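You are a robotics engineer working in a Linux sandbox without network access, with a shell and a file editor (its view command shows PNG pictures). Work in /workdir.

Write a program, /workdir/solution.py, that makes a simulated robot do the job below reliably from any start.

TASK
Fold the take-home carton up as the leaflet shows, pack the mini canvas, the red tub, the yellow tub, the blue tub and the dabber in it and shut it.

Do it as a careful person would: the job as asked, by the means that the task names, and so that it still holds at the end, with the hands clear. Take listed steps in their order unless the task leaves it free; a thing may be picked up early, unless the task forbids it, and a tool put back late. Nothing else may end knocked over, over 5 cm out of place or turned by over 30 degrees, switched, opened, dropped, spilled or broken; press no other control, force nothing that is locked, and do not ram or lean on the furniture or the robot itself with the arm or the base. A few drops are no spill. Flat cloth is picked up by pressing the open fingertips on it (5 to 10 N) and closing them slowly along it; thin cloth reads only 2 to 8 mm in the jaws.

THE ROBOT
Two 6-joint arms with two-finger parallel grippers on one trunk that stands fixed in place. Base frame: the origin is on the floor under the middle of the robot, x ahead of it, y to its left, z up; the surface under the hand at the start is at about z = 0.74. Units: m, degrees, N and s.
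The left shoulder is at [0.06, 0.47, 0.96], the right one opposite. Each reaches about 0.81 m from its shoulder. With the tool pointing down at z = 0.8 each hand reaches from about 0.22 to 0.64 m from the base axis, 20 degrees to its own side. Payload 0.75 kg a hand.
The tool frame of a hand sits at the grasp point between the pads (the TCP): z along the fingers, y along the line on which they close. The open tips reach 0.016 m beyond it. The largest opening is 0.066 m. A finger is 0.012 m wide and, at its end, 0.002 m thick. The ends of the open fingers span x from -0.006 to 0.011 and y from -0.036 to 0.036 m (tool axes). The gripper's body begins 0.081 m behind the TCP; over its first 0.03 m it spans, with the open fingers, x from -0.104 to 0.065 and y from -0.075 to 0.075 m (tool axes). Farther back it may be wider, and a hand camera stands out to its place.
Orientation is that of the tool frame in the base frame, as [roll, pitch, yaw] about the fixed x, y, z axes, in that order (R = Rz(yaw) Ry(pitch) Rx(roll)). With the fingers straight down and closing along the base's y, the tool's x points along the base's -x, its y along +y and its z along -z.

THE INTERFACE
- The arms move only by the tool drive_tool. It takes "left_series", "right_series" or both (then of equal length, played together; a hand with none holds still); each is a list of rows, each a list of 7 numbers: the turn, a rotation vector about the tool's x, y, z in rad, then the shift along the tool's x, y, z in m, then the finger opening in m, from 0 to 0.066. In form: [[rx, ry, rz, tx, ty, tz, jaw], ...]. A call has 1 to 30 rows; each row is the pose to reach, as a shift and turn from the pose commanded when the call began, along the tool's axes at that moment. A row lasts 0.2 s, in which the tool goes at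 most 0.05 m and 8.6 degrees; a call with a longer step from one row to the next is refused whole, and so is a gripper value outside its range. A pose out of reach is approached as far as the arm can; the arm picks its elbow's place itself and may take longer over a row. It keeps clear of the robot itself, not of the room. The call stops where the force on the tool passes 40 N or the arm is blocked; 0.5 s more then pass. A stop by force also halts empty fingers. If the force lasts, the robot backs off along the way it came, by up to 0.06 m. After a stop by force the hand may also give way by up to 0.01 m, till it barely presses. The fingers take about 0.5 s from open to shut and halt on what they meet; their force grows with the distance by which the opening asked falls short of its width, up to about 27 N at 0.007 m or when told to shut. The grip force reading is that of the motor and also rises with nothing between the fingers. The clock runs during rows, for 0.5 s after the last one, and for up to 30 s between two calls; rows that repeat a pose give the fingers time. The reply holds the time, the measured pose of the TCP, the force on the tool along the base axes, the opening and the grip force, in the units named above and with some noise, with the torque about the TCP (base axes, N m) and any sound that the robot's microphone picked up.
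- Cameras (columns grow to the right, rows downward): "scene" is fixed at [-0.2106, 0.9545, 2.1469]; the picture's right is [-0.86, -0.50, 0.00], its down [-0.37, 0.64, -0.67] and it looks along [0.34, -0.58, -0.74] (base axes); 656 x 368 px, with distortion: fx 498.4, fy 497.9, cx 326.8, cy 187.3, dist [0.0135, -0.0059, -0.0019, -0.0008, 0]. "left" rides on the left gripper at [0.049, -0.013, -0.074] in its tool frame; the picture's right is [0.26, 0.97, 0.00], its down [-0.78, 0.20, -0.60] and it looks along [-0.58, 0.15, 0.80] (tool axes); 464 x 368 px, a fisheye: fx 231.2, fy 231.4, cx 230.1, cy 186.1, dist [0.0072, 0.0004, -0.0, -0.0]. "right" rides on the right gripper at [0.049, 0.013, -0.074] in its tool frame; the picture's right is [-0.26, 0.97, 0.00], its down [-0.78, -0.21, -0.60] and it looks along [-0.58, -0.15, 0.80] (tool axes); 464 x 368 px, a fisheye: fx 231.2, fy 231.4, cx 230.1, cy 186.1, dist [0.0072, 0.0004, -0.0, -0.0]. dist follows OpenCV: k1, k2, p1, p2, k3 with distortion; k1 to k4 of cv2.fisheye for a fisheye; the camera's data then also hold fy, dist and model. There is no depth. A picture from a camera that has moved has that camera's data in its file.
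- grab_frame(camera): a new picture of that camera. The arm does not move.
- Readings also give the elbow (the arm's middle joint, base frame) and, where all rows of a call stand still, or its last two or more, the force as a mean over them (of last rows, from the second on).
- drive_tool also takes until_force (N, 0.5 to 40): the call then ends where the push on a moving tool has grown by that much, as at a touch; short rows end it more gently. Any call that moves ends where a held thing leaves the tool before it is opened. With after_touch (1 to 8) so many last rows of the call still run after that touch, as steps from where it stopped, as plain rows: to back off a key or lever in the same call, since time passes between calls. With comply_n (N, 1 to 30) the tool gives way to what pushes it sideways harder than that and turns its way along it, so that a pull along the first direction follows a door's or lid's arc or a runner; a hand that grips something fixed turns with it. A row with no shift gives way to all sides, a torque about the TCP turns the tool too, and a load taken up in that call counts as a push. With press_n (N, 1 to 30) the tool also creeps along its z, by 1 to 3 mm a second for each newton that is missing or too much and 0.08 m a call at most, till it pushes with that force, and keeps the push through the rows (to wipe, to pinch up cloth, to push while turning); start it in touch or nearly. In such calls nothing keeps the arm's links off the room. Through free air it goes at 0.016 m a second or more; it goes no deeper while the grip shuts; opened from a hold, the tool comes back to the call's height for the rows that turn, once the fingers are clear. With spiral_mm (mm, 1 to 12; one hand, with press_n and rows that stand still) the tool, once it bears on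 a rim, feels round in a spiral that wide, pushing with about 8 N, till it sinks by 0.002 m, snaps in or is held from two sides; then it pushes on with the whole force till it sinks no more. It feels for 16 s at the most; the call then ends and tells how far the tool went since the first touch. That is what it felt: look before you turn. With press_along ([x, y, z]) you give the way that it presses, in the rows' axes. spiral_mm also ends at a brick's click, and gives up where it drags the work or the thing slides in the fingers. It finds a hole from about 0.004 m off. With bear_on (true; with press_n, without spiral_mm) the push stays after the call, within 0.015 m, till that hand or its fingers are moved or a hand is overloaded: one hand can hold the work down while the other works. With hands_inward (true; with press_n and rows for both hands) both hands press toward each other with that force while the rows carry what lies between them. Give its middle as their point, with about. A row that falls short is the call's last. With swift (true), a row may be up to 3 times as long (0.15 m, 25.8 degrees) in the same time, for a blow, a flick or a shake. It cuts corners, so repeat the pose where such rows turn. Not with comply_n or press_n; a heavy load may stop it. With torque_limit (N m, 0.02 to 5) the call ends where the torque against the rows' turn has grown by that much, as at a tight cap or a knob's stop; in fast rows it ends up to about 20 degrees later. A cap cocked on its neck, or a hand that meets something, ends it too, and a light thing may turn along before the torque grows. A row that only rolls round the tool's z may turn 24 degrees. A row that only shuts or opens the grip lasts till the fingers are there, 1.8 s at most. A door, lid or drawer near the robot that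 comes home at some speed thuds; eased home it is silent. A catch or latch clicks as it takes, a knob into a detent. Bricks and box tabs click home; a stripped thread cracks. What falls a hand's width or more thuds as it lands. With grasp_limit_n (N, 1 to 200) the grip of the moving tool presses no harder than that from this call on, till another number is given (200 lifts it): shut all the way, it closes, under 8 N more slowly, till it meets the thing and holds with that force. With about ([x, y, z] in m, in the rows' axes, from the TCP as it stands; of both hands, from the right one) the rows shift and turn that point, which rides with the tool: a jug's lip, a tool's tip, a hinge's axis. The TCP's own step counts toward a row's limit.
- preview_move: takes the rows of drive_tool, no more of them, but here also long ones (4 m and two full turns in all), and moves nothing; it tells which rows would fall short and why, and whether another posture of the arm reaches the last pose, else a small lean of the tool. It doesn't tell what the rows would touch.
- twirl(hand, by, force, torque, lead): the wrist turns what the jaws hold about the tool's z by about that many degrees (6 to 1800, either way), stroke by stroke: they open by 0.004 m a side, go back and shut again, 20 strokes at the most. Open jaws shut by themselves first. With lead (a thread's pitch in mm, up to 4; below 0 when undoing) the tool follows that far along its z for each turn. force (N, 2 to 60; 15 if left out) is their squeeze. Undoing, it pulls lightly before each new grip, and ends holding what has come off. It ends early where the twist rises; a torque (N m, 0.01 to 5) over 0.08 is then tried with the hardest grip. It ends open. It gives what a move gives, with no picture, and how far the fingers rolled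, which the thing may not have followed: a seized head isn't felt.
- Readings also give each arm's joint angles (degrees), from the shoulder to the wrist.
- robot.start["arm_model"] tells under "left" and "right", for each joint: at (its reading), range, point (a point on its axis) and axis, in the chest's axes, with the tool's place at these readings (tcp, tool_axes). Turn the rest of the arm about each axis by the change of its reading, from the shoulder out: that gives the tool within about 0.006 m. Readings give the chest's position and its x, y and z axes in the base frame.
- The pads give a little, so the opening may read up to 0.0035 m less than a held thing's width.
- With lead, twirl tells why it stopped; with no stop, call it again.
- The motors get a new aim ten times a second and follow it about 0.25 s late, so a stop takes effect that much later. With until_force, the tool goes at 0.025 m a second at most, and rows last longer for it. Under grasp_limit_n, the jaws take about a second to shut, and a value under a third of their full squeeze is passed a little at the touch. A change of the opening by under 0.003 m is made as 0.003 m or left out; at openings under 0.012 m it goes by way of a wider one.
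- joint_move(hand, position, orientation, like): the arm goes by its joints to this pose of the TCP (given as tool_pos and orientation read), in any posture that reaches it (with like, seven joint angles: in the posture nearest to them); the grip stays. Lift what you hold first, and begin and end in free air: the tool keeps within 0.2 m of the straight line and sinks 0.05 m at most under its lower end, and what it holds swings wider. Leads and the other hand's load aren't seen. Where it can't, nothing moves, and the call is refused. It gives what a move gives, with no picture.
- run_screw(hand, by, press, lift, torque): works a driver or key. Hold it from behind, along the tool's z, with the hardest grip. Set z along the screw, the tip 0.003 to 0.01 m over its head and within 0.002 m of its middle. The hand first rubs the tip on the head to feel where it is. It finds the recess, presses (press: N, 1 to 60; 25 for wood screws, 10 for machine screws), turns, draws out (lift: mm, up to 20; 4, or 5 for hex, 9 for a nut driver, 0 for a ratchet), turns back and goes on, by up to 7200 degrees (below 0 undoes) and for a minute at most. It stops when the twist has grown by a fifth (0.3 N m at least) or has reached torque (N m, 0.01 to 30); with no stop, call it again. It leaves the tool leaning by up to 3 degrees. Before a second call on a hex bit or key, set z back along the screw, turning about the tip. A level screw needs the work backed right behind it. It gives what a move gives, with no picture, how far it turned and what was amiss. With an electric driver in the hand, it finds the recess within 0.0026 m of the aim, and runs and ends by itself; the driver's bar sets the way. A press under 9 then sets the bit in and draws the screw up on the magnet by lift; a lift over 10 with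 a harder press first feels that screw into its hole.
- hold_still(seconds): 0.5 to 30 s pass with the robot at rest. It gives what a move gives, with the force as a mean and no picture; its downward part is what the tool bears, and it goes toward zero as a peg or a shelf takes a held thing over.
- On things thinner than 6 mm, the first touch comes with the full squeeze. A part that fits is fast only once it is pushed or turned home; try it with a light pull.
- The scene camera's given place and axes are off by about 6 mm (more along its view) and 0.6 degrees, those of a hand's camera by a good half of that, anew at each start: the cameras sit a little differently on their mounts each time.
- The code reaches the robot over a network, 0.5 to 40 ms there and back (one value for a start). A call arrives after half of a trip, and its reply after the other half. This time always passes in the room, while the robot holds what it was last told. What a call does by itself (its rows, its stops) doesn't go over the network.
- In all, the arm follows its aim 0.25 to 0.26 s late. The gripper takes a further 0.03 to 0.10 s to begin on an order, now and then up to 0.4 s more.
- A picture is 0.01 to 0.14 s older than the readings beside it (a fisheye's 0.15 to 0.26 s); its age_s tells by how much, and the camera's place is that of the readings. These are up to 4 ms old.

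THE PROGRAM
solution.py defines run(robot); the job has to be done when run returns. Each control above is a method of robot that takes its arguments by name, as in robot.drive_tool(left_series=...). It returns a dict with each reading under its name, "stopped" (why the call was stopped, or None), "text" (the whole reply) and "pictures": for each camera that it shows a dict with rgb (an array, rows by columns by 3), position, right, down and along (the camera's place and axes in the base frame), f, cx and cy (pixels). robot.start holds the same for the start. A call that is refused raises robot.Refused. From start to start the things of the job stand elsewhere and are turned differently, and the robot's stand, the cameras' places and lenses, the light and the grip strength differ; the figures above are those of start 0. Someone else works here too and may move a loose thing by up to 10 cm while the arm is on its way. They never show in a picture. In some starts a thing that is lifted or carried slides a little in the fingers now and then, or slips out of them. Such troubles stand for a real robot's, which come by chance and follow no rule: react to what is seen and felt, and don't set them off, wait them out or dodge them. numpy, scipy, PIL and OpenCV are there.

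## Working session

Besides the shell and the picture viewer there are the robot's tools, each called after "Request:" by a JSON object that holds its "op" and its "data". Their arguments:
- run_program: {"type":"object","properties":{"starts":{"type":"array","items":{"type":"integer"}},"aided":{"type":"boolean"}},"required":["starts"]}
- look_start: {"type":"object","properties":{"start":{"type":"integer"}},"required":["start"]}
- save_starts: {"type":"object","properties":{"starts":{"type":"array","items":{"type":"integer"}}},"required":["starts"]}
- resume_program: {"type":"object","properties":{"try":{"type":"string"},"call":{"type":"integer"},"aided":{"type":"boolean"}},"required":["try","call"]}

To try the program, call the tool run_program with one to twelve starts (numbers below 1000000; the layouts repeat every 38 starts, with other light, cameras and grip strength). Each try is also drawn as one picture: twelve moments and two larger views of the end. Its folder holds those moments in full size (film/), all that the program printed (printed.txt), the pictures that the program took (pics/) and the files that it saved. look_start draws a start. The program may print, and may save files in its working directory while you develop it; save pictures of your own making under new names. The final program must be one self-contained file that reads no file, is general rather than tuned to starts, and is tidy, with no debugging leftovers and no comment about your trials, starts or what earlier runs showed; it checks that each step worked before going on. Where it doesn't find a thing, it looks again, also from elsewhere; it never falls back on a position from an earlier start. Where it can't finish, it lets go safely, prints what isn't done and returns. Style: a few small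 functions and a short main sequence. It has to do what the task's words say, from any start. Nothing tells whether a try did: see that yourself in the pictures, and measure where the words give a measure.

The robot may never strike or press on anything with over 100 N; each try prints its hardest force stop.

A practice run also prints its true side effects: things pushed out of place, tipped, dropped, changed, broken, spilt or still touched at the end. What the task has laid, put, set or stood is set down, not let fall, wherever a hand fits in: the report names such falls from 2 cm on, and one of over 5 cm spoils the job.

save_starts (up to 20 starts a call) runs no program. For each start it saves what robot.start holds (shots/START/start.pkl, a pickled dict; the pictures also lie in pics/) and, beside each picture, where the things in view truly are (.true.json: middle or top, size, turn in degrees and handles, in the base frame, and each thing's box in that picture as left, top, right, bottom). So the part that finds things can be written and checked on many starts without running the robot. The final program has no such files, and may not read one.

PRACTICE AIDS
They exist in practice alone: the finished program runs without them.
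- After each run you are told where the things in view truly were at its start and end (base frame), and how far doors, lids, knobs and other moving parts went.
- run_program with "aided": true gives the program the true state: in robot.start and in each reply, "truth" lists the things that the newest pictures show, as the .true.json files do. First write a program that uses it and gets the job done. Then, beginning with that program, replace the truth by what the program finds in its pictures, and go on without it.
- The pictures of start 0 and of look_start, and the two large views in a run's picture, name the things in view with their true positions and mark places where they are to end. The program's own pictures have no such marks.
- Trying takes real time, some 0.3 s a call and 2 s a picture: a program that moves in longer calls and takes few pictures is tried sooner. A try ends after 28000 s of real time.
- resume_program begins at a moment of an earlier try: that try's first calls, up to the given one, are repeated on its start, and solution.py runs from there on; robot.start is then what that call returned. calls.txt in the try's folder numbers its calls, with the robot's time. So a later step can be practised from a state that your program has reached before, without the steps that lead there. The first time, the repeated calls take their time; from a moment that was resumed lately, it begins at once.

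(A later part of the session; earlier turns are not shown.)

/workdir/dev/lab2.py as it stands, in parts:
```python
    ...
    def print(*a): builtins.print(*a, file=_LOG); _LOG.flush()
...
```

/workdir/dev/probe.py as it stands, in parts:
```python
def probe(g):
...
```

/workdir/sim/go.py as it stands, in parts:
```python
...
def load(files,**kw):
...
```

```bash
cd /workdir; cat src/11_job.py; cat dev/lab2.py; cat b.sh r.sh f.sh seg.sh
```

```text
# ---------------------------------------------------------------- The job

GOOD, MOVE_COST, HOPELESS = 4, 2.5, -14

# For each flap: the hand that folds it, its place along the crease, places for the other hand, and how far inside that one holds.
FLAPS = dict(sideR=('right', -15, [0, 15], 134), sideL=('right', -15, [0, 15], 134),
             wingL=('left', 250, [0, -15], 128), wingR=('left', 250, [0, -15], 128),
             flap=('left', 0, [0, -20, 20], 145), front=('right', 0, [0, -20, 20], 140))


def stand(rig, name):
    """The next action toward standing a flap up."""
    hand, along, beside, inside = FLAPS[name]
    angle, height = rig.angle(name), free_edge(rig, name)[0] * sind(free_edge(rig, name)[1])
    if angle > 38:
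        apart = np.sign(beside[-1]) * (name != 'flap')
        return lay(rig, name, hand, along - apart * np.array([30, 45, 10]), (name, along + apart * np.array([55, 35, 75]), inside - 20 * abs(apart)))
    scoops_ahead = rig.tried['scoop'] - rig.tried['start_flap']
    action = start_flap if height < (8 if scoops_ahead > 1 else 4 if scoops_ahead > -2 else 2) else scoop
    return action(rig, name, hand, [along], (name, along + np.array(beside), inside))


def turn_in(rig, name):
    return fold_ear(rig, name, 'right' if name.startswith('fear') else 'left')


def make_front(rig, name):
    wall, lip = rig.angle(name), rig.angle('top', 'inner')
    if wall + lip < 36:
        return stand(rig, name)
    return crease_lip(rig) if lip < 42 - 6 * rig.tried['crease_lip'] else roll_front(rig)


def make_back(rig, name):
    return lift_lid(rig) if rig.angle(name, 'lid') < 5 and rig.tried['lift_lid'] < 2 + rig.tried['raise_back'] else raise_back(rig)


def close_lid(rig, name):
    return shut(rig) if rig.angle('back', name) > 140 and min(rig.angle('wingL'), rig.angle('wingR')) > 72 else tuck_wings(rig)


def rolled(rig, name): return min(258, rig.angle(name, 'top', 'inner')) + 5 * min(1, rig.clicks)
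def packed(rig, name): return name in rig.things and in_carton(rig, rig.things[name])
def closed(rig, name): return min(rig.angle('back', name) - 90, rig.angle('back') + 4, rig.angle('flap') + 25)


# A step takes actions till its progress reaches aim, or after some repeats least. It is taken up again if its progress
# falls below keep before its stage is over. home is where the carton best lies for it.
Step = collections.namedtuple('Step', 'what name action progress aim least keep home')
STAGES = [[*(Step('the sides', name, stand, Rig.angle, 75, 69, 60, (0.39, -0.115, 10)) for name in ('sideR', 'sideL')),
           *(Step('the ears', name, turn_in, Rig.angle, 65, 55, 45, (0.385, -0.07, 0)) for name in ('fearR', 'fearL')),
           *(Step('the ears', name, turn_in, Rig.angle, 84, 76, 0, (0.385, -0.07, 0)) for name in ('bearR', 'bearL')),
           Step('the front wall', 'front', make_front, rolled, 262, 257, 0, (0.4, -0.08, 0))],
          [*(Step('the wings', name, stand, Rig.angle, 36, 32, 25, (0.385, -0.15, 0)) for name in ('wingL', 'wingR')),
           Step('the flap', 'flap', stand, Rig.angle, 90, 82, 70, (0.385, -0.15, 0)),
           *(Step('the back wall', name, turn_in, Rig.angle, 80, 74, 70, (0.385, -0.085, 0)) for name in ('bearR', 'bearL'))],
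          [Step('the back wall', 'back', make_back, Rig.angle, 36, 26, 0, (0.385, -0.085, 0))],
          [Step('the ' + name, name, pack, packed, 1, 1, 1, (0.385, -0.085, 0)) for name in PLACES],
          [Step('the lid', 'lid', close_lid, closed, 85, 83, 0, (0.39, -0.02, 40))]]


def survey(rig):
    """Finds the blank, the table's edge and the boards."""
    views = views_from(rig, STATIONS[1]) + views_from(rig, STATIONS[0])
    for hand, camera in rig.camera.items():
        camera.tint = table_tint([view for view in views if view.hand == hand])
    T = find(views[:2], carton_shape({}), np.array([0.43, -0.1, TABLE_Z]), 0.2, range(-48, 49, 4), 0.005)[1]
    rig.belief = rig.belief.placed(T)
    if not rig.adopt(views, [rig.belief]):
        recover(rig)
    rig.near_edge, rig.far_edge = table_edge(views), max(rig.far_edge, rig.belief.points()[:, 0].max() + 0.01)
    for view in views[2:]:
        score, T = find([view], [('board', BOARD)], [0.48, 0, TABLE_Z] + 0.41 * OUTWARD[view.hand], 0.22, range(0, 180, 6), 0.004)
        print(f' board {score:.2f}', T[:2, 3].round(3), round(yaw_of(T)), 'edge', round(rig.near_edge, 3)) #dev
        rig.boards += [T] * int(score > 0.25)


def suspected(rig, T):
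    """The states in which the last action may have left a carton that lies at about T."""
    loose = rig.belief.placed(T, 0.008).guessing(rig.belief.angles(), 2.5).guessing(rig.locked, 1.5)
    return [loose.guessing(outcome) for outcome in (*filter(None, rig.outcomes), {})]


def recover(rig):
    """Gets both hands clear, and finds the carton again from one station after another."""
    rig.retreat()
    for station in STATIONS[1:] + STATIONS[:1]:
        try:
            views, was = views_from(rig, station), rig.belief.carton()
        except Upset:
            rig.retreat()
            continue
        T = find(views, carton_shape(rig.belief.angles()), was[:3, 3], 0.15, yaw_of(was) + np.arange(-48, 49, 4), 0.005)[1]
        if rig.adopt(views, suspected(rig, was) + suspected(rig, T)):
            return
    raise GaveUp("the carton can't be made out")


def review(rig):
    """Lifts the hands off the carton and looks at what has become of it."""
    for hand in sorted(HANDS, key=lambda hand: norm(rig.arm[hand].push)):
        rig.withdraw([hand])
    views = rig.views(HANDS)
    if not rig.adopt(views, suspected(rig, rig.belief.carton())):
        raise Upset('the carton does not look as expected')
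    before = rig.belief.angles() #dev
    rig.belief = rig.belief.mended(views, rig.locked)
    for n in HINGES: abs(before[n] - rig.angle(n)) > 6 and print('MENDED', n, round(before[n]), round(rig.angle(n)), rig.truth.get(n, {}).get('now')) #dev


def perform(rig, plan):
    rig.doing = plan.__name__
    try:
        next(plan, None)
        if rig.outcomes:
            review(rig)
    except Upset as why:
        print('UPSET', rig.robot.n, why) #dev
        recover(rig)
    rig.report() #dev
    rig.tried[rig.doing] += 1
    rig.outcomes = []


def rating(rig, plan):
    rig.doing = plan.__name__
    return next(plan)


def move_carton(rig, target):
    return (carry if max(rig.angle('sideL'), rig.angle('sideR')) > 55 else slide)(rig, target)


def better_place(rig, step, score):
    """A free place near the step's home where its next action would go clearly better than here, if there is one."""
    real, here = rig.belief, rig.belief.carton()
    card, home = apply(inv(here), real.points()[::5]), np.array([max(step.home[0], rig.near_edge + 0.09), *step.home[1:]])
    def at(cell): return on_table(*home + np.multiply(cell, [0.02, 0.02, 10]))
    def free(T): return rig.off_boards(apply(T, card)) > 6 and T[0, 3] > rig.near_edge + 0.05 and apply(T, card)[:, 0].max() < rig.far_edge

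    cells = [cell for cell in itertools.product(range(-2, 4), range(-5, 6), range(-3, 4)) if free(at(cell)) and free(between(here, at(cell), 0.6))]
    values, best = {}, (0, 0, 0)
    while cells and len(values) < 10 and values.get(best, -np.inf) < GOOD:
        cell = min(cells, key=lambda cell: norm(np.subtract(cell, best)) + 0.3 * norm(cell))
        cells.remove(cell)
        rig.belief = real.placed(at(cell))
        value, rig.belief = rating(rig, step.action(rig, step.name)), real
        values[cell] = min(value, rating(rig, move_carton(rig, at(cell))) + GOOD) if value > score + MOVE_COST else value
        best = max(values, key=values.get)
    print(f' here {score:.1f};', *(f'{cell} {value:.1f}'.replace(', ', ',') for cell, value in values.items())) #dev
    return at(best) if values.get(best, -np.inf) > score + MOVE_COST else None


def attempt(rig, step):
    """Takes a step's next action, after moving the carton if the arms can't do it well where it lies."""
    for may_move in (True, True, False):
        mark(rig, step) #dev
        plan = step.action(rig, step.name)
        score = rating(rig, plan)
        target = better_place(rig, step, score) if may_move and score < GOOD - MOVE_COST else None
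        if target is None:
            break
        move = move_carton(rig, target)
        rating(rig, move)
        print('MOVE', move.__name__, target[:2, 3].round(3), round(yaw_of(target))) #dev
        perform(rig, move)
    if score < HOPELESS:
        raise GaveUp(f'the hands have no way to get at {step.what}')
    print('ACT', step.name, plan.__name__, round(score, 1)) #dev
    perform(rig, plan)


def work_through(rig, stage):
    """Works at the first step of a stage that is not done, or has come undone, till none is left."""
    tried = collections.defaultdict(collections.Counter)
    while True:
        step = next((step for step in stage if step.progress(rig, step.name) < rig.bars.get(step, step.aim)), None)
        rig.bars.update({done: done.keep for done in stage[:stage.index(step) if step else None]})
        if step is None:
            return
        rig.tried = tried[step]
        if rig.tried['attempts'] >= 20:
            raise GaveUp(f'{step.what} failed time after time')
        rig.tried['attempts'] += 1
        attempt(rig, step)
        rig.bars[step] = np.interp(rig.tried[rig.doing], [1, 3], [step.aim, step.least])


def stand_back(rig):
    """Puts back whatever is still held, and parks the hands."""
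    try:
        for hand, arm in rig.arm.items():
            if arm.load:
                rig.travel({hand: raised(arm.load.taken_at, 50)})
                set_down(rig, hand, arm.load.taken_at)
        rig.withdraw()
        rig.travel({})
    except Upset:
        rig.retreat()


def run(robot):
    rig = Rig(robot)
    try:
        survey(rig)
        for stage in STAGES:
            work_through(rig, stage)
            rig.locked = TRAY
    except (GaveUp, Upset) as why:
        to_do = (step.what for stage in STAGES for step in stage if rig.bars.get(step) != step.keep)
        print(f'Stopped: {why}. Not done:', ', '.join(dict.fromkeys(to_do)))
    stand_back(rig)


# ================================================================ development harness
import builtins, pickle, traceback
np.set_printoptions(suppress=True, linewidth=200)
SIM = globals().get('SIM'); OPT = globals().get('OPT', {})
if not SIM:
    _LOG = open('log.txt', 'w')
    def print(*a): builtins.print(*a, file=_LOG); _LOG.flush()
NICE = {'left side':'sideL','right side':'sideR','left front ear':'fearL','right front ear':'fearR','left back ear':'bearL','right back ear':'bearR','front wall':'front','wall top':'top','inner wall':'inner','back wall':'back','lid':'lid','lid flap':'flap','left lid wing':'wingL','right lid wing':'wingR'}
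VIEW = dict(az=-100, el=15, width=.45)
def _bel(b): return {k: v for k, v in b.__dict__.items() if k not in ('debug', 'views')}
def _revive(cls, d): o = cls.__new__(cls); o.__dict__.update(d); return o
class Counted:
    def __init__(s, robot, n=0): s._r = robot; s.n = n; s.start = robot.start; s.Refused = robot.Refused; s.rig = None; s.states = {}; s.clock = 0
    def __getattr__(s, name):
        def call(**kw):
            s.n += 1; r = getattr(s._r, name)(**kw); s.clock = r.get('clock', s.clock)
            if s.rig: s.rig.note(r)
            if name == 'grab_frame' and s.rig: s.rig.seen.update(s.rig.fresh)
            return r
        return call
class Lab(Rig):
    def __init__(s, robot):
        s.truth = {}; s.fresh = set(); s.seen = set(); s.said = {}; s.moan = None; s.step = 0; s.last_fit = ''; super().__init__(robot); s.note(robot.start); robot.rig = s
    def note(s, r):
        if r.get('truth'): s.fresh = set()
        for t in r.get('truth') or []:
            n = t['name'].replace('take-home ', '').replace('carton ', ''); n = NICE.get(n, n); s.truth[n] = t; s.fresh.add(n)
    def take(s, r):
        super().take(r)
        extra = [l for l in r['text'].split('\n') if l and not l.startswith(('left_', 'right_', 'clock', 'chest', 'stops so far', 'left joints', 'right joints'))]
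        if extra or r['stopped']:
            m = ' '.join(extra or [r['stopped']]).replace(', approached as far as the arm can', '').replace('(the readings are from after the stop)', '').replace('the commanded pose is now the measured one', '')[:170]; key = ''.join(c for c in m if c.isalpha())
            if key != s.moan: print('   !!', s.robot.n, m)
            s.moan = key
        if SIM and SIM.hits: print('   !! hits', s.robot.n, SIM.hits); SIM.hits = {}
    def views(s, hands):
        s.seen = set(); return super().views(hands)
    def keep(s, views, beliefs, tag):
        if SIM: return
        pics = [dict(cam=v.hand, jpg=cv2.imencode('.png', v.rgb)[1], read=v.read, q=v.q, gap=s.arm[v.hand].gap, camera=v.camera.__dict__) for v in views]
        pickle.dump(dict(n=s.robot.n, tag=tag, doing=s.doing, pics=pics, beliefs=[_bel(b) for b in beliefs], truth={n: s.truth[n] for n in s.seen}), open('log.pkl', 'ab'))
    def really(s, name, view):
        s.keep([view], [s.belief], name); t = s.truth.get(name) if name in s.seen else None
        return f"true {t['centre']} {t['yaw']}" if t else ''
    def errors(s, b):
        out = {n: b.angles()[n] - s.truth[n]['now'] for n in HINGES if n in s.seen}
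        if 'carton' in s.seen:
            t = s.truth['carton']; C = b.carton(); out.update(mm=1000 * norm(C[:2, 3] - t['centre'][:2]), yaw=yaw_of(C) - t['yaw'])
        return out
    def told(s, views, beliefs, best):
        s.keep(views, beliefs, 'look'); e = s.errors(best)
        print(f" see {s.robot.n} {''.join(v.hand[0] for v in views)} {best.share:.2f} {best.fits}", ' '.join(f'{n}{v:+.0f}' for n, v in e.items() if abs(v) > (3.5 if n != 'mm' else 7)))
        if best.share > .5:
            wrong = {n: s.truth[n]['now'] for n in HINGES if abs(e.get(n, 0)) > 20}
            if wrong or e.get('mm', 0) > 25: print('WRONG', s.robot.n, {n: round(v) for n, v in e.items() if abs(v) > 20})
            if wrong and OPT.get('mend'): best.__dict__.update({k: v for k, v in best.guessing(wrong, 3).__dict__.items() if k in 'xP'})
    def report(s):
        a = s.belief.angles(); C = s.belief.carton(); was = s.__dict__.setdefault('reported', {}); out = []
        for n in HINGES:
            t = s.truth.get(n, {}).get('now', np.nan) if n in s.seen else np.nan
            if abs(a[n] - was.get(n, 0)) > 4 or abs(a[n] - t) > 6: out.append(f'{n}={a[n]:.0f}({t:.0f})'); was[n] = a[n]
        print(f'  -> {s.robot.n} t={s.robot.clock:.0f}', C[:2, 3].round(3), round(yaw_of(C)), *out)
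    def state(s, tag, *hands, view=None, both=0):
        if not OPT.get('log', 1): return
        C = s.belief.carton(); out = f' #{s.robot.n} {tag}'
        for h in hands:
            a = s.arm[h]
            if h != hands[0] and not both: out += f' | hold {norm(a.force):.0f}'; continue
            out += f" | {h[0]} {(apply(inv(C) @ s.tool(h), TIP) * 1000).round(0)} e{(C[:3, :3].T @ (a.read - a.goal)[:3, 3] * 1000).round(0)} F{(C[:3, :3].T @ a.force).round(0)} gap {a.gap * 1000:.1f}/{a.grip:.0f}"
        new = {n: s.truth[n]['now'] for n in HINGES if n in s.fresh and abs(s.truth[n]['now'] - s.said.get(n, 0)) > 1.6}; s.said.update(new)
        t = s.truth.get('carton'); out += ' | ' + ' '.join(f'{n}={v:.0f}' for n, v in new.items()) + (f" | {t['centre']} {t['yaw']} {t['tilt']}" if t else '')
        print(out.replace('. ', ' ').replace('.]', ']').replace('  ', ' ').replace('[ ', '['))
        if SIM and OPT.get('touch'): print('      ', SIM.touch())
        if SIM and OPT.get('view'): SIM.view(**{**VIEW, **OPT['view']}, tag=tag)
def mark(g, step):
    if not isinstance(step, str): g.step = [any(x is step for x in st) for st in STAGES].index(True); step = step.name
    if OPT.get('upto') == step or step != 'end' and g.robot.clock > OPT.get('until', 1e9): raise KeyboardInterrupt
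    print(f'== mark {g.robot.n} {step}')
    d = {k: v for k, v in g.__dict__.items() if k not in ('robot', 'arm', 'belief', 'camera', 'bars')}
    d['done'] = [(x.what, x.name) for x, v in g.bars.items() if v == x.keep]
    d.update(arm={h: dict(a.__dict__, load=a.load and tuple(a.load)) for h, a in g.arm.items()}, camera={h: c.__dict__ for h, c in g.camera.items()}, belief=_bel(g.belief))
    if SIM: return pickle.dump((SIM.state(), pickle.dumps(d)), open(f"/workdir/scratch/marks/{OPT.get('id', 'a')}{g.robot.n}.pkl", 'wb'))
    g.robot.states[g.robot.n] = pickle.dumps(d); pickle.dump(g.robot.states, open('states.pkl', 'wb'))
def _rig(r):
    st = globals().get('RESUME')
    if not st: return Lab(r)
    d = pickle.loads(st[1]); g = _revive(Lab, d); g.arm = {h: _revive(Arm, dict(a, load=a['load'] and Load(*a['load']))) for h, a in d['arm'].items()}
    g.camera = {h: _revive(Camera, c) for h, c in d['camera'].items()}; g.belief = _revive(Belief, dict(d['belief'], views=None)); g.robot = r; r.rig = g; r.n = st[0]
    g.bars = {x: x.keep for st in STAGES for x in st if (x.what, x.name) in d.get('done', [])}
    return g
def run(robot):
    g = _rig(Counted(robot))
    try:
        if 'main' in globals(): main(g)
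        else:
            if not globals().get('RESUME'):
                if SIM and OPT.get('first'):
                    g.step = [any(x.name == OPT['first'] for x in st) for st in STAGES].index(True); setup(g)
                    g.bars = {x: -99 for x in itertools.takewhile(lambda x: x.name != OPT['first'], STAGES[g.step])}
                else: survey(g)
            for k, stage in list(enumerate(STAGES))[g.step:]:
                if k: g.locked = TRAY
                if k == 3 and OPT.get('nopack'): continue
                work_through(g, [x for x in stage if g.bars.get(x) != -99]); print('DONE', k, round(g.robot.clock))
            print('FINISHED')
    except KeyboardInterrupt: mark(g, 'end'); return g
    except (GaveUp, Upset) as why: print('GAVEUP', why)
    except Exception: print('ERROR', traceback.format_exc())
    mark(g, 'end'); stand_back(g)
    if not SIM: g.robot.grab_frame(camera='scene')
    return g
def setup(g):
    t = g.truth['carton']; g.belief = g.belief.placed(on_table(*t['centre'][:2], t['yaw']), .003, 1).guessing({n: g.truth[n]['now'] for n in HINGES}, 2); g.near_edge = SIM.P['edge']
    g.boards = [on_table(x, y, yaw + 90) for x, y, yaw in SIM.P['boards'] or []]
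    views = views_from(g, STATIONS[1])
    for hand, camera in g.camera.items(): camera.tint = table_tint([view for view in views if view.hand == hand])
    g.adopt(views, [g.belief])
#!/bin/bash
# b.sh "OPT dict" [extra dev files]: development build
cd /workdir; O=${1:-"{}"}; shift; { cat src/[01]*.py; echo; echo "OPT = $O"; cat dev/lab2.py; for f in "$@"; do cat dev/$f; done; } > solution.py; python3 -m py_compile solution.py
#!/bin/bash
# r.sh try call "OPT" files...
T=$1; N=$2; shift 2; /workdir/b.sh "$@"
python3 - <<PY
import pickle,glob
S=pickle.load(open(sorted(glob.glob('/workdir/runs/$T*'))[0]+'/states.pkl','rb'))
open('/workdir/solution.py','a').write('\nRESUME=($N,%r)\n'%S[$N])
PY
#!/bin/bash
# brief log
grep -h -E "^(ACT|MOVE|UPSET|WRONG|MENDED|GAVEUP|ERROR|FINI|Trace|  File|[A-Za-z]*Error)|^  ->|^ here|!! [0-9]|^ (pick|sighted|board)" "$@" | sed -e ':a;N;$!ba;s/\n  ->/ ->/g' | cut -c1-${W:-175}
#!/bin/bash
# seg.sh run from to: the log between two marks
awk -v a=$2 -v b=$3 '/^== mark/{on=($3>=a && $3<b)} on' runs/$1/log.txt | sed 's/stopped in row . //; s/the force on the tool passed its limit/F/; s/(the readings.*//; s/np.float64//g' | grep -v '^UPSET.*F at\|^== mark' | cut -c1-${W:-170}
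```

```bash
cd /workdir; cat src/04_view.py src/05_track.py
```

```text
# ---------------------------------------------------------------- The hand cameras

class Camera:
    """A hand camera: its fisheye lens, and its mount on the tool as fitted to the fingers in its picture."""

    def __init__(self, picture, tool, gap):
        self.f = np.array([picture['f'], picture.get('fy', picture['f'])])
        self.centre = np.array([picture['cx'], picture['cy']])
        self.bend = [*np.asarray(picture.get('dist', []), float)[3::-1], 1]
        axes = Rotation.from_matrix(np.column_stack([picture['right'], picture['down'], picture['along']])).as_matrix()
        self.mount = self.fit_mount(picture['rgb'].max(2), inv(tool) @ pose(axes, picture['position']), gap)
        self.tint = np.zeros(3)

    def project(self, points, eye):
        p = apply(inv(eye), points)
        off_axis = np.hypot(p[..., 0], p[..., 1]) + 1e-12
        angle = np.arctan2(off_axis, p[..., 2])
        return p[..., :2] * (angle * np.polyval(self.bend, angle * angle) / off_axis)[..., None] * self.f + self.centre

    @staticmethod
    def finger_edges(gap):
        """Points on the fingers' outlines, with the direction of each."""
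        lines = [((-1.18, .03, 16), (-.346, .092, -1), np.linspace(2, 50, 20), 1), ((-1.18, .03, 16), (1, 0, 0), np.linspace(1.95, 7.8, 6), -1),
                 ((8.57, 2.2, 16), (.209, .406, -1), np.linspace(2, 35, 20), -1)]
        both = [((np.add(start, np.multiply(along, d)) / 1000 + Y * gap / 2) * [1, k, 1], np.multiply(along, [1, k, 1]) * k * sense)
                for k in (-1, 1) for start, along, spread, sense in lines for d in spread]
        return map(np.array, zip(*both))

    def fit_mount(self, grey, given, gap):
        points, along = self.finger_edges(gap)
        x, prior = np.zeros(6), np.diag(np.repeat([0.005, 0.0035], 3) ** -2)
        def seen(x, shift=0.): return self.project(points + shift, turned(given, x[:3], x[3:]))
        for reach in (25, 15, 8, 4, 3, 2):
            uv = seen(x)
            normal = (seen(x, along * 1e-4) - uv)[:, ::-1] * [-1, 1]
            normal /= norm(normal)[:, None]
            d = np.arange(-reach - 1, reach + 1.01, 0.5)
            lines = (uv[:, None] + normal[:, None] * d[:, None]).astype(np.float32)
            smooth = cv2.GaussianBlur(np.minimum(grey, 255 if reach < 5 else 110).astype(np.float32), (0, 0), 0.7)
            profile, d = cv2.remap(smooth, lines[..., 0], lines[..., 1], cv2.INTER_LINEAR), d[1:-1]
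            rise = np.clip(profile[:, 2:] - profile[:, :-2], 0, None)
            from_dark = rise * (profile[:, 1:-1] < 170)
            peak = (from_dark * np.exp(-0.5 * (d / reach) ** 2)).argmax(1)
            mass = (rise * (abs(np.arange(len(d)) - peak[:, None]) <= 3)) ** 2
            found = uv + normal * (mass @ d / (mass.sum(1) + 1e-9))[:, None]
            for _ in range(6):
                miss, *nudged = [((seen(x + 1e-5 * e) - found) * normal).sum(1) for e in np.eye(7, 6, -1)]
                J = (nudged - miss).T / 1e-5
                weight = (from_dark.max(1) > 5) / (max(0.5, reach / 4) ** 2 + miss ** 2)
                x = x - np.linalg.solve(J.T @ (J * weight[:, None]) + prior, J.T @ (weight * miss) + prior @ x)
        return turned(given, x[:3], x[3:])


class View:
    """A hand camera's picture with the arm's readings; blind marks the fingers and whatever is too dark to judge."""

    def __init__(self, rgb, camera, arm):
        self.rgb, self.camera, self.hand, self.read, self.q = rgb, camera, arm.hand, arm.read, arm.q
        self.eye = arm.read @ camera.mount
        self.fingers = np.zeros(rgb.shape[:2], np.uint8)
        cv2.circle(self.fingers, tuple(map(int, camera.centre)), 550, 1, 640)
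        for k in (-1, 1):
            finger = camera.project((FINGER + Y * arm.gap / 2) * [1, k, 1], camera.mount)
            cv2.fillConvexPoly(self.fingers, cv2.convexHull(finger.astype(np.int32)), 1)
        light = np.percentile(rgb[self.fingers == 0][:, 0], 85)
        dark = cv2.morphologyEx((rgb.max(2) < 0.33 * light).astype(np.uint8), cv2.MORPH_OPEN, np.ones((6, 6)))
        self.blind = cv2.dilate(dark | self.fingers, np.ones((7, 7))).astype(np.float32)
        self.log = np.log(rgb.astype(np.float32) + 8)
        self.shade, self.warmth = np.log(rgb[..., 0] + np.float32(0.25 * light)), self.log[..., 0] - self.log[..., 1]

    def edge_profiles(self, uv, normal, kind, outline, reach):
        """Shifts along each edge's normal, how strongly the picture shows the edge at each, and which edges are hidden."""
        fine = 2 if reach < 8 else 1
        d, two = np.arange(-reach - 2, reach + 2.1, 1 / fine), 2 * fine

        def sample(image, aside, border=0):
            lines = (uv[:, None] + normal[:, None] * d[:, None] + aside * normal[:, None, ::-1] * [1, -1]).astype(np.float32)
            return cv2.remap(image, lines[..., 0], lines[..., 1], cv2.INTER_LINEAR, borderValue=border)

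        def across(image, blur):
            image = cv2.GaussianBlur(image, (0, 0), blur + reach / 25)
            profile = sum(sample(image, aside) for aside in (-2, 0, 2)) / 3
            return profile, profile[:, fine:-3 * fine] - profile[:, 3 * fine:-fine]

        shade, drop = across(self.shade, 0.6)
        groove = np.minimum(shade[:, :-2 * two], shade[:, 2 * two:]) - shade[:, two:-two]
        strength = np.choose(kind[:, None], [drop, -drop, 1.5 * abs(drop), 3 * groove])
        strength = np.maximum(strength, outline[:, None] * np.maximum(0.4 * abs(drop), 2 * (across(self.warmth, 1.2)[1] - 0.012)))
        hidden = sample(self.blind, 0, 1)[:, two:-two] > 0
        return d[two:-two], np.where(hidden, 0, strength), hidden[:, hidden.shape[1] // 2]


# ---------------------------------------------------------------- Keeping track of the carton

class Belief:
    """A Kalman filter over the carton's pose, its crease angles and the errors of both arms."""
    ANGLES, ARM = slice(6, 20), {'left': slice(20, 29), 'right': slice(29, 38)}

    def __init__(self):
        self.start, self.x = on_table(0, 0, 0), np.zeros(38)
        self.P = np.diag(np.square([0.003] * 20 + [*np.radians([0.5, 0.6, 0.8, 2, 2, 2]), 0.002, 0.002, 0.002] * 2))
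        self.views, self.score, self.edges, self.found = None, 0., np.zeros(len(NAMES)), np.zeros(len(NAMES))

    @property
    def share(self): return self.found.sum() / (self.edges.sum() + 5)
    def carton(self): return turned(self.start, self.x[:3], self.x[3:6])
    def angles(self): return dict(zip(HINGES, np.degrees(self.x[self.ANGLES])))
    def frames(self): return self.carton() @ np.array([*fold(self.angles()).values()])
    def loosen(self, part, sd): self.P[part, part] += np.diag(np.square(sd))

    def points(self):
        frames = self.frames()[EDGE_PANEL]
        return np.einsum('nij,nj->ni', frames[:, :3, :3], EDGE_POINT) + frames[:, :3, 3]

    def anew(self, parts=(), values=(), sds=()):
        """A copy with some parts of the state set afresh."""
        new = Belief()
        new.start, new.x, new.P = self.start, self.x.copy(), self.P.copy()
        for i, value, sd in zip(parts, values, sds):
            new.P[i, :] = new.P[:, i] = 0
            new.x[i], new.P[i, i] = value, sd ** 2
        return new

    def guessing(self, angles, sd=7):
        return self.anew([6 + HINGES.index(name) for name in angles], np.radians([*angles.values()]), [np.radians(sd)] * len(angles))

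    def jostled(self, shift):
        """A copy in which the carton may have been pushed by about this much."""
        new = self.anew()
        new.loosen(slice(2, 5), [5 * shift, shift, shift])
        return new

    def placed(self, T, shift=0.012, turn=3):
        """A copy in which the carton lies flat on the table within about this much of a pose."""
        new = self.anew(range(6), [0] * 6, [0.003, 0.003, np.radians(turn), shift, shift, 0.0003])
        new.start = on_table(*T[:2, 3], yaw_of(T))
        return new

    def true_tool(self, hand, T, q, sense=1):
        """Where a tool that is read at T really is; with sense -1, the reverse."""
        error = sense * jacobian(hand, q) @ self.x[self.ARM[hand]]
        return turned(T, error[:3], error[3:])

    def eye(self, view):
        return self.true_tool(view.hand, view.read, view.q) @ view.camera.mount

    def sight(self, view):
        """The edges in view: pixel, normal, kind (face, far side of a cut, fold, flat crease), whether they lie against the
        table, the derivative of their shift by the state, their panel and their weight."""
        frames, eye, project = self.frames(), self.eye(view), view.camera.project
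        R, top, crease = frames[EDGE_PANEL, :3, :3], EDGE_POINT[:, 2] > 0, EDGE_CREASE >= 0
        bend = np.where(crease, self.x[5 + EDGE_CREASE], 0)
        out, up = np.einsum('nij,nj->ni', R, EDGE_OUT), R[:, :, 2] * np.where(top, 1, -1)[:, None]
        p = self.points() - out * (top * np.tan(np.clip(bend, 0, 2.1) / 2) * CARD / 2)[:, None]
        uv, far = project(p, eye), norm(eye[:3, 3] - p)
        face, cut = (((eye[:3, 3] - p) * normal).sum(1) / far > 0.05 for normal in (up, out))
        k = np.flatnonzero((face | cut & ~crease) & (uv > 3).all(1) & (uv < np.subtract(view.rgb.shape[1::-1], 4)).all(1) & (p[:, 2] > TABLE_Z - 0.02))
        k = k[view.fingers[uv[k, 1].astype(int), uv[k, 0].astype(int)] == 0]
        hits = panel_hits(frames, eye[:3, 3], p[k])
        for own in (EDGE_PANEL, np.where(crease, EDGE_CREASE, EDGE_PANEL)):
            hits[own[k], np.arange(len(k))] = np.inf
        clear = hits.min(0) > 1 - 0.0005 / far[k]
        k, backed = k[clear], np.isfinite(hits.min(0)[clear])
        p, uv, face, cut, crease, bend, out, up = (a[k] for a in (p, uv, face, cut, crease, bend, out, up))
        by_shift = np.stack([(project(p + 1e-4 * e, eye) - uv) / 1e-4 for e in np.eye(3)], -1)
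        along = np.einsum('nij,nj->ni', by_shift, np.cross(up, out))
        normal = along[:, ::-1] * [1, -1] / norm(along)[:, None]
        normal *= np.sign(np.einsum('ni,nij,nj->n', normal, by_shift, np.where(face[:, None], out, up)))[:, None]
        g = np.einsum('ni,nij->nj', normal, by_shift)
        J = np.zeros((len(k), 38))
        J[:, :6] = np.c_[np.cross(p - frames[0, :3, 3], g), g]
        for j, name in enumerate(HINGES):
            J[:, 6 + j] = MOVED_BY[EDGE_PANEL[k], j] * (np.cross(p - apply(frames[j + 1], PANELS[name][1]), g) @ frames[j + 1, :3, :3] @ PANELS[name][2])
        J[:, self.ARM[view.hand]] = -np.c_[np.cross(p - view.read[:3, 3], g), g] @ jacobian(view.hand, view.q)
        kind = np.where(crease, np.where(abs(bend) < 0.45, 3, 2), np.where(face, np.where(cut | ~backed, 0, 2), 1))
        too_thin = (kind == 1) & (abs((g * up).sum(1)) * CARD < 2.5)
        weight = np.clip(norm(along) / 800, 0, 1) * ~too_thin * np.array([1, 0.5, 0.5, 0.25])[kind]
        return [a[weight > 0] for a in (uv, normal, kind, ~backed & (kind != 3) & (~cut | crease), J, EDGE_PANEL[k], weight)]

    def fitted(self, view):
        """A copy that is fitted to a picture, with each panel's edges in view, those that were found, and a score to compare guesses by."""
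        new, info = self.anew(), np.linalg.inv(self.P)
        for doubt in (1, 0.6, 0.35, 0.2, 0.12, 0.07, 0.04, 0, 0):
            uv, normal, kind, outline, J, panel, weight = new.sight(view)
            if len(uv) < 15:
                return self.anew()
            sd = np.clip(doubt * np.sqrt(((J @ self.P) * J).sum(1)), 0, 20) + 0.8
            d, strength, hidden = view.edge_profiles(uv, normal, kind, outline, int(min(40, 2.5 * np.percentile(sd, 90))))
            before, after = np.roll(strength, 1, 1), np.roll(strength, -1, 1)
            likely = ((strength >= before) & (strength > after) & (abs(d) < d[-1])) * np.clip((strength - 0.012) / 0.08, 0, 1) * (1 + strength)
            at = d + (d[1] - d[0]) * np.clip((after - before) / (2 * (2 * strength - before - after) + 1e-6), -0.5, 0.5)
            weight, change = weight * ~hidden, np.zeros(38)
            for _ in range(4):
                pull = likely * np.exp(-0.5 * ((at - (J @ change)[:, None]) / sd[:, None]) ** 2)
                total = pull.sum(1)
                trust = weight / (total + 0.15) / (2 * sd) ** 2
                A = J.T @ (J * (trust * total)[:, None]) + info
                change = np.linalg.solve(A, J.T @ (trust * (pull * at).sum(1)) - info @ (new.x - self.x))
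            new.x += change
        P, moved = np.linalg.inv(A), new.x - self.x
        new.edges, new.found = (np.bincount(panel, part, len(NAMES)) for part in (weight, weight * (total > 0.15)))
        new.P, new.score = (P + P.T) / 2, (1.7 * new.found - 0.7 * new.edges).sum() - 0.5 * moved @ info @ moved
        new.debug = uv, normal, kind, hidden, total, (pull * at).sum(1) / (total + 1e-9) #dev
        return new

    def seeing(self, views):
        """A copy that is fitted to those of the pictures that bear it out."""
        new, fits = self.anew(), []
        for view in views:
            fits.append(new.fitted(view))
            new = fits[-1] if fits[-1].share > 0.45 else new
        new.views = views
        new.score, new.edges, new.found = (sum(parts) for parts in zip(*((fit.score, fit.edges, fit.found) for fit in fits)))
        new.fits = " ".join(f"{fit.share:.2f}x{fit.edges.sum():.0f}" for fit in fits) #dev
        return new

    def mended(self, views, fixed):
        """This fitted belief, or a clearly better one with other angles for the panels that fit worst."""
        best, lack = self, (self.edges - 1.3 * self.found) * [name in HINGES and name not in fixed for name in NAMES]
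        for i in [i for i in lack.argsort()[:-3:-1] if lack[i] > 3]:
            angles = best.angles()[NAMES[i]] + np.array([0, -14, 14, -30, 30, -48])
            same, *others = (best.guessing({NAMES[i]: angle}, 6).seeing(views) for angle in angles[(angles > -25) & (angles < 115) | (angles == angles[0])])
            rivals = [rival for rival in others if rival.found[i] > max(same.found[i] + 4, 0.75 * rival.edges[i]) and rival.score > same.score + 6]
            best = max(rivals, key=lambda belief: belief.score, default=same if same.found[i] > best.found[i] + 4 else best)
        return best
```

```bash
cd /workdir; cat scratch/bg1.txt | cut -c1-200 | head -70; cat dev/probe.py dev/which.py dev/t_start.py
```

```text
--0 seed=1: t=25 at [ 0.417 -0.116] 33 peak 18 front=90 top=90 inner=90 back=26 lid=51 flap=98 sideL=90 fearL=90 bearL=89 wingL=60 sideR=90 fearR=90 bearR=89 wingR=57
   ACT lid tuck_wings 10.6
      !! hits 12 {('left:rail', 'flap'): 5.1, ('left:rail', 'wingR'): 15.7, ('left:fisheye', 'wingR'): 11.6, ('right:rail', 'flap'): 1.9, ('right:rail', 
      !! hits 13 {('left:rail', 'flap'): 0.6, ('left:rail', 'wingR'): 9.1, ('left:fisheye', 'wingR'): 2.9, ('right:housing', 'wingL'): 1.2}
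      !! hits 14 {('right:housing', 'wingL'): 0.2}
      !! hits 15 {('right:housing', 'wingL'): 1.2}
   UPSET 17 the carton does not look as expected
      !! hits 18 {('right:housing', 'wingL'): 0.2}
      !! hits 19 {('right:housing', 'wingL'): 0.1}
   WRONG 27 {'back': 26}
     -> 27 t=25 [ 0.416 -0.113] 33 front=90(90) top=90(90) inner=90(90) back=52(26) lid=35(51) flap=98(98) sideL=91(90) fearL=90(90) bearL=88(89) wingL=5
--1 seed=2,mu_f=.4: t=17 at [ 0.407 -0.017] 49 peak 17 front=90 top=90 inner=90 back=44 lid=12 flap=98 sideL=90 fearL=90 bearL=89 wingL=59 sideR=90 fearR=90 bearR=89 wingR=55
   ACT lid tuck_wings 10.5
     -> 18 t=17 [ 0.404 -0.019] 49 front=93(90) top=90(90) inner=90(90) back=48(44) lid=7(12) flap=99(98) sideL=92(90) fearL=90(90) bearL=89(89) wingL=60
--2 seed=3,mu_f=1: t=24 at [ 0.411 -0.107] 36 peak 18 front=90 top=90 inner=90 back=10 lid=52 flap=98 sideL=90 fearL=90 bearL=89 wingL=60 sideR=90 fearR=90 bearR=89 wingR=56
   ACT lid tuck_wings 10.4
      !! hits 13 {('left:rail', 'flap'): 7.1, ('left:rail', 'wingR'): 9.8, ('left:fisheye', 'wingR'): 8.4, ('right:rail', 'wingL'): 7.0, ('right:rail', '
      !! hits 14 {('left:rail', 'wingR'): 6.6, ('left:fisheye', 'wingR'): 6.5, ('right:rail', 'flap'): 0.9, ('right:rail', 'wingL'): 24.8, ('left:rail', 
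      !! hits 15 {('right:housing', 'wingL'): 0.6}
      !! hits 16 {('right:housing', 'wingL'): 0.6}
   UPSET 18 the carton does not look as expected
   WRONG 25 {'back': 34, 'lid': -38, 'mm': 22}
     -> 25 t=24 [ 0.422 -0.126] 36 front=91(90) top=90(90) inner=90(90) back=44(10) lid=13(52) flap=98(98) sideL=91(90) fearL=90(90) bearL=89(89) wingL=5
def probe(g):
    rng = np.random.default_rng(0); out = []; t0 = time.time()
    def orient(): return rot(rot(Z, rng.uniform(0, 360)) @ X, rng.uniform(0, 42)) @ downward(rot(Z, rng.uniform(0, 360)) @ X)
    while len(out) < 260:
        if len(out) % 2:
            h = HANDS[rng.integers(2)]; R = orient(); y = rng.uniform(-.12, .4) * OUTWARD[h][1]; z = rng.uniform(.755, .8)
            paths = {h: [pose(R, [x, y, z]) for x in np.arange(.37, .15, -.008)]}
        else:
            c = np.array([rng.uniform(.3, .48), rng.uniform(-.15, .15), .76]); d = rot(Z, rng.uniform(-80, 80)) @ Y; Rs = [orient(), orient()]
            paths = {h: [pose(R, c + k * d * s) for s in np.arange(.14, .0, -.005)] for h, k, R in zip(HANDS, (1, -1), Rs)}
        if min(comfort(h, P) for h, P in paths.items()) < 3: continue
        call = {}
        for h, P in paths.items():
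            L = [inv(g.arm[h].command) @ T for T in P]
            call[h + '_series'] = [[*Rotation.from_matrix(T[:3, :3]).as_rotvec().tolist(), *T[:3, 3].tolist(), 0.03] for T in L]
        try: text = g.robot._r.preview_move(**call)['text']
        except g.robot.Refused as e: text = 'REFUSED ' + str(e)
        out.append((paths, text)); pickle.dump(out, open('probe.pkl', 'wb'))
        if time.time() - t0 > 700: break
STARTS={0: [0.28, 0.07, 1.06, 0.4, -0.26, 1.04], 1: [0.32, 0.14, 1.03, 0.38, -0.18, 1.0], 2: [0.35, 0.23, 1.07, 0.34, -0.09, 1.0], 3: [0.33, 0.11, 0.97, 0.4, -0.23, 0.98], 4: [0.33, 0.12, 1.0, 0.33, -0.13, 1.01], 5: [0.34, 0.11, 1.0, 0.37, -0.19, 1.03], 6: [0.36, 0.21, 0.98, 0.34, -0.1, 0.98], 7: [0.31, 0.17, 1.05, 0.35, -0.06, 1.0], 8: [0.35, 0.23, 1.07, 0.33, -0.12, 1.03], 9: [0.31, 0.17, 1.07, 0.39, -0.14, 0.97], 10: [0.37, 0.2, 1.0, 0.32, -0.15, 1.04], 11: [0.33, 0.13, 1.0, 0.31, -0.16, 1.07], 12: [0.33, 0.12, 0.99, 0.32, -0.15, 1.05], 13: [0.34, 0.1, 1.02, 0.33, -0.13, 1.03], 14: [0.36, 0.21, 1.05, 0.33, -0.14, 1.02], 15: [0.34, 0.24, 1.03, 0.34, -0.08, 0.97], 16: [0.33, 0.12, 1.04, 0.36, -0.21, 0.97], 17: [0.48, 0.35, 0.96, 0.33, -0.11, 0.99], 18: [0.32, 0.15, 1.06, 0.28, -0.08, 1.06], 19: [0.32, 0.16, 1.06, 0.34, -0.08, 1.02]}
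def which(g): return min(STARTS,key=lambda n:norm(np.subtract(STARTS[n],[*g.robot.start['left_tool_pos'],*g.robot.start['right_tool_pos']])))
def main(g):
    n = which(g)
    if n == 0: return probe(g)
    survey(g); S = {(x.what, x.name): x for st in STAGES for x in st}
    sides = [S['the sides', 'sideR'], S['the sides', 'sideL']]; wings = [S['the wings', 'wingL'], S['the wings', 'wingR']]; flap = S['the flap', 'flap']
    front = S['the front wall', 'front']._replace(progress=lambda g, n: g.angle('top', 'inner'), aim=40, least=36, keep=0)
    steps = [sides, sides[::-1], wings, [front, flap]][n % 4]
    STAGES[0] += steps; work_through(g, steps); print('FINISHED')
```

```bash
cd /workdir; ls runs | tail -15; ls runs/039_start0; python3 - <<'E'
import pickle,collections,re
P=pickle.load(open('runs/039_start0/probe.pkl','rb'))
for i in (0,1,2,3,4,5): print(i,P[i][1][:500]); print()
c=collections.Counter(re.sub(r'[\d.]+','#',l)[:140] for p,t in P for l in t.split('\n'))
for k,v in c.most_common(12): print(v,k)
E
cut -c1-220 scratch/batch1.txt | head -40
```

```text
038_start7
038_start8
038_start9
039_start0
039_start1
039_start10
039_start11
039_start12
039_start2
039_start3
039_start4
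039_start5
039_start6
039_start7
039_start8
calls.txt
film
film.png
log.txt
pics
printed.txt
probe.pkl
solution.py
states.pkl
0 left hand would fall short: row 21 (row 21: the arm would meet the other arm; short by 0.005 m and 0.0 degrees; another posture of the arm reaches the last pose)
right hand would fall short: row 1, 2, 3, 4, 5, 6, 7, 8, 9, 10, 11, 12, 13, 14, 15, 16, 17, 18, 19, 20, 21, 22, 23, 24, 25, 26, 27, 28, 29 (row 1: joint 6 at its end (1 is at the shoulder); short by 0.042 m and 14.0 degrees; another posture of the arm reaches the last pose)

1 left hand would fall short: row 20, 21, 22, 23, 24, 25, 26, 27, 28 (row 20: the arm would meet the robot's body; short by 0.004 m and 0.0 degrees; no clear posture reaches the last pose from here)

2 every row is in reach

3 left hand would fall short: row 24, 25, 26, 27, 28 (row 24: the arm would meet the robot's body; short by 0.006 m and 0.0 degrees; no clear posture reaches the last pose from here)

4 left hand would fall short: row 1, 2, 3, 4, 5, 6, 7, 8, 9, 10, 11, 12, 13, 14, 15, 16, 17, 18, 19, 20, 21, 22, 23, 24, 25, 26, 27, 28, 29 (row 1: joint 6 at its end (1 is at the shoulder); short by 0.098 m and 47.0 degrees; another posture of the arm reaches the last pose)

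5 left hand would fall short: row 18, 19, 20, 21, 22, 23, 24, 25, 26, 27, 28 (row 18: the arm would meet the robot's body; short by 0.008 m and 0.0 degrees; no clear posture reaches the last pose from here)

47 every row is in reach
21 left hand would fall short: row # (row #: the arm would meet the other arm; short by # m and # degrees; another posture of the arm reaches t
18 left hand would fall short: row #, #, #, #, #, #, #, #, #, #, #, #, #, #, #, #, #, #, #, #, #, #, #, #, #, #, #, #, # (row #: joint # at its
12 right hand would fall short: row #, #, #, #, #, #, #, #, #, #, #, #, #, #, #, #, #, #, #, #, #, #, #, #, #, #, #, #, # (row #: joint # at it
12 right hand would fall short: row # (row #: the arm would meet the other arm; short by # m and # degrees; another posture of the arm reaches 
12 right hand would fall short: row #, #, #, #, #, #, #, #, #, # (row #: the arm would meet the robot's body; short by # m and # degrees; no cl
11 left hand would fall short: row #, #, #, #, #, #, #, #, # (row #: the arm would meet the robot's body; short by # m and # degrees; no clear 
10 left hand would fall short: row #, #, #, #, #, #, #, #, #, #, # (row #: the arm would meet the robot's body; short by # m and # degrees; no 
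9 right hand would fall short: row #, #, #, #, #, #, #, #, #, #, # (row #: the arm would meet the robot's body; short by # m and # degrees; no
9 left hand would fall short: row #, #, #, #, #, #, # (row #: the arm would meet the robot's body; short by # m and # degrees; no clear postur
8 right hand would fall short: row #, #, #, #, #, #, #, #, # (row #: the arm would meet the robot's body; short by # m and # degrees; no clear
7 right hand would fall short: row #, #, #, #, # (row #: the arm would meet the robot's body; short by # m and # degrees; no clear posture rea
 see 3 lr 0.90 0.90x167 0.90x284 
== mark 3 lid
ACT lid tuck_wings 10.5
 stances sideR l along 0 lean -30 tilt -29 side 1 score 10.5; sideL r along 0 lean 18 tilt -29 side 1 score 10.7;
 see 6 lr 0.89 0.85x204 0.89x439 
 #9 squeeze | l [61 169 158] e[-24  3 -3] F[1 -9 -7] gap 0.0/17 | r [-70 151 162] e[15 -17  2] F[-6 -4 3] gap 0.0/17 | front=90 top=90 inner=90 back=42 lid=10 flap=98 sideL=90 fearL=90 bearL=89 wingL=59 sideR=90 fearR=90
       
 #10 swing | l [64 52 170] e[-21  2 -1] F[-0 7 4] gap 0.0/17 | r [-80 52 172] e[4 1 3] F[7 3 -5] gap 0.0/17 | back=44 | [0.393, -0.021, 0.741] 44 0
       
 #11 swing | l [71 -20 137] e[-14  0 -1] F[-0 7 4] gap 0.0/17 | r [-83 -14 139] e[1 5 2] F[7 2 -6] gap 0.0/17 | | [0.393, -0.021, 0.741] 44 0
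       
 #12 swing | l [79 -45 105] e[-6 1 -1] F[-0 7 4] gap 0.0/17 | r [-84 -40 106] e[0 3 1] F[-1 0 5] gap 0.0/17 | | [0.393, -0.021, 0.741] 44 0
       
 #13 swing | l [83 -62 49] e[-2 0 -1] F[0 8 5] gap 0.0/17 | r [-84 -58 52] e[1 2 2] F[-1 0 5] gap 0.0/17 | | [0.393, -0.021, 0.741] 44 0
       
 #14 off | l [165 -59 54] e[51 2 5] F[-1 7 4] gap 0.0/17 | r [-120 -56  46] e[-7 2 -3] F[7 1 -9] gap 0.0/17 | | [0.412, -0.012, 0.741] 51 0
       
 see 18 lr 0.91 0.88x127 0.91x384 back+4 lid-5
  -> 18 t=17 [ 0.404 -0.019] 49 front=93(90) top=90(90) inner=90(90) back=48(44) lid=7(12) flap=99(98) sideL=92(90) fearL=90(90) bearL=89(89) wingL=60(59) sideR=89(90) fearR=90(90) bearR=91(89) wingR=52(55)
== mark 18 end
```

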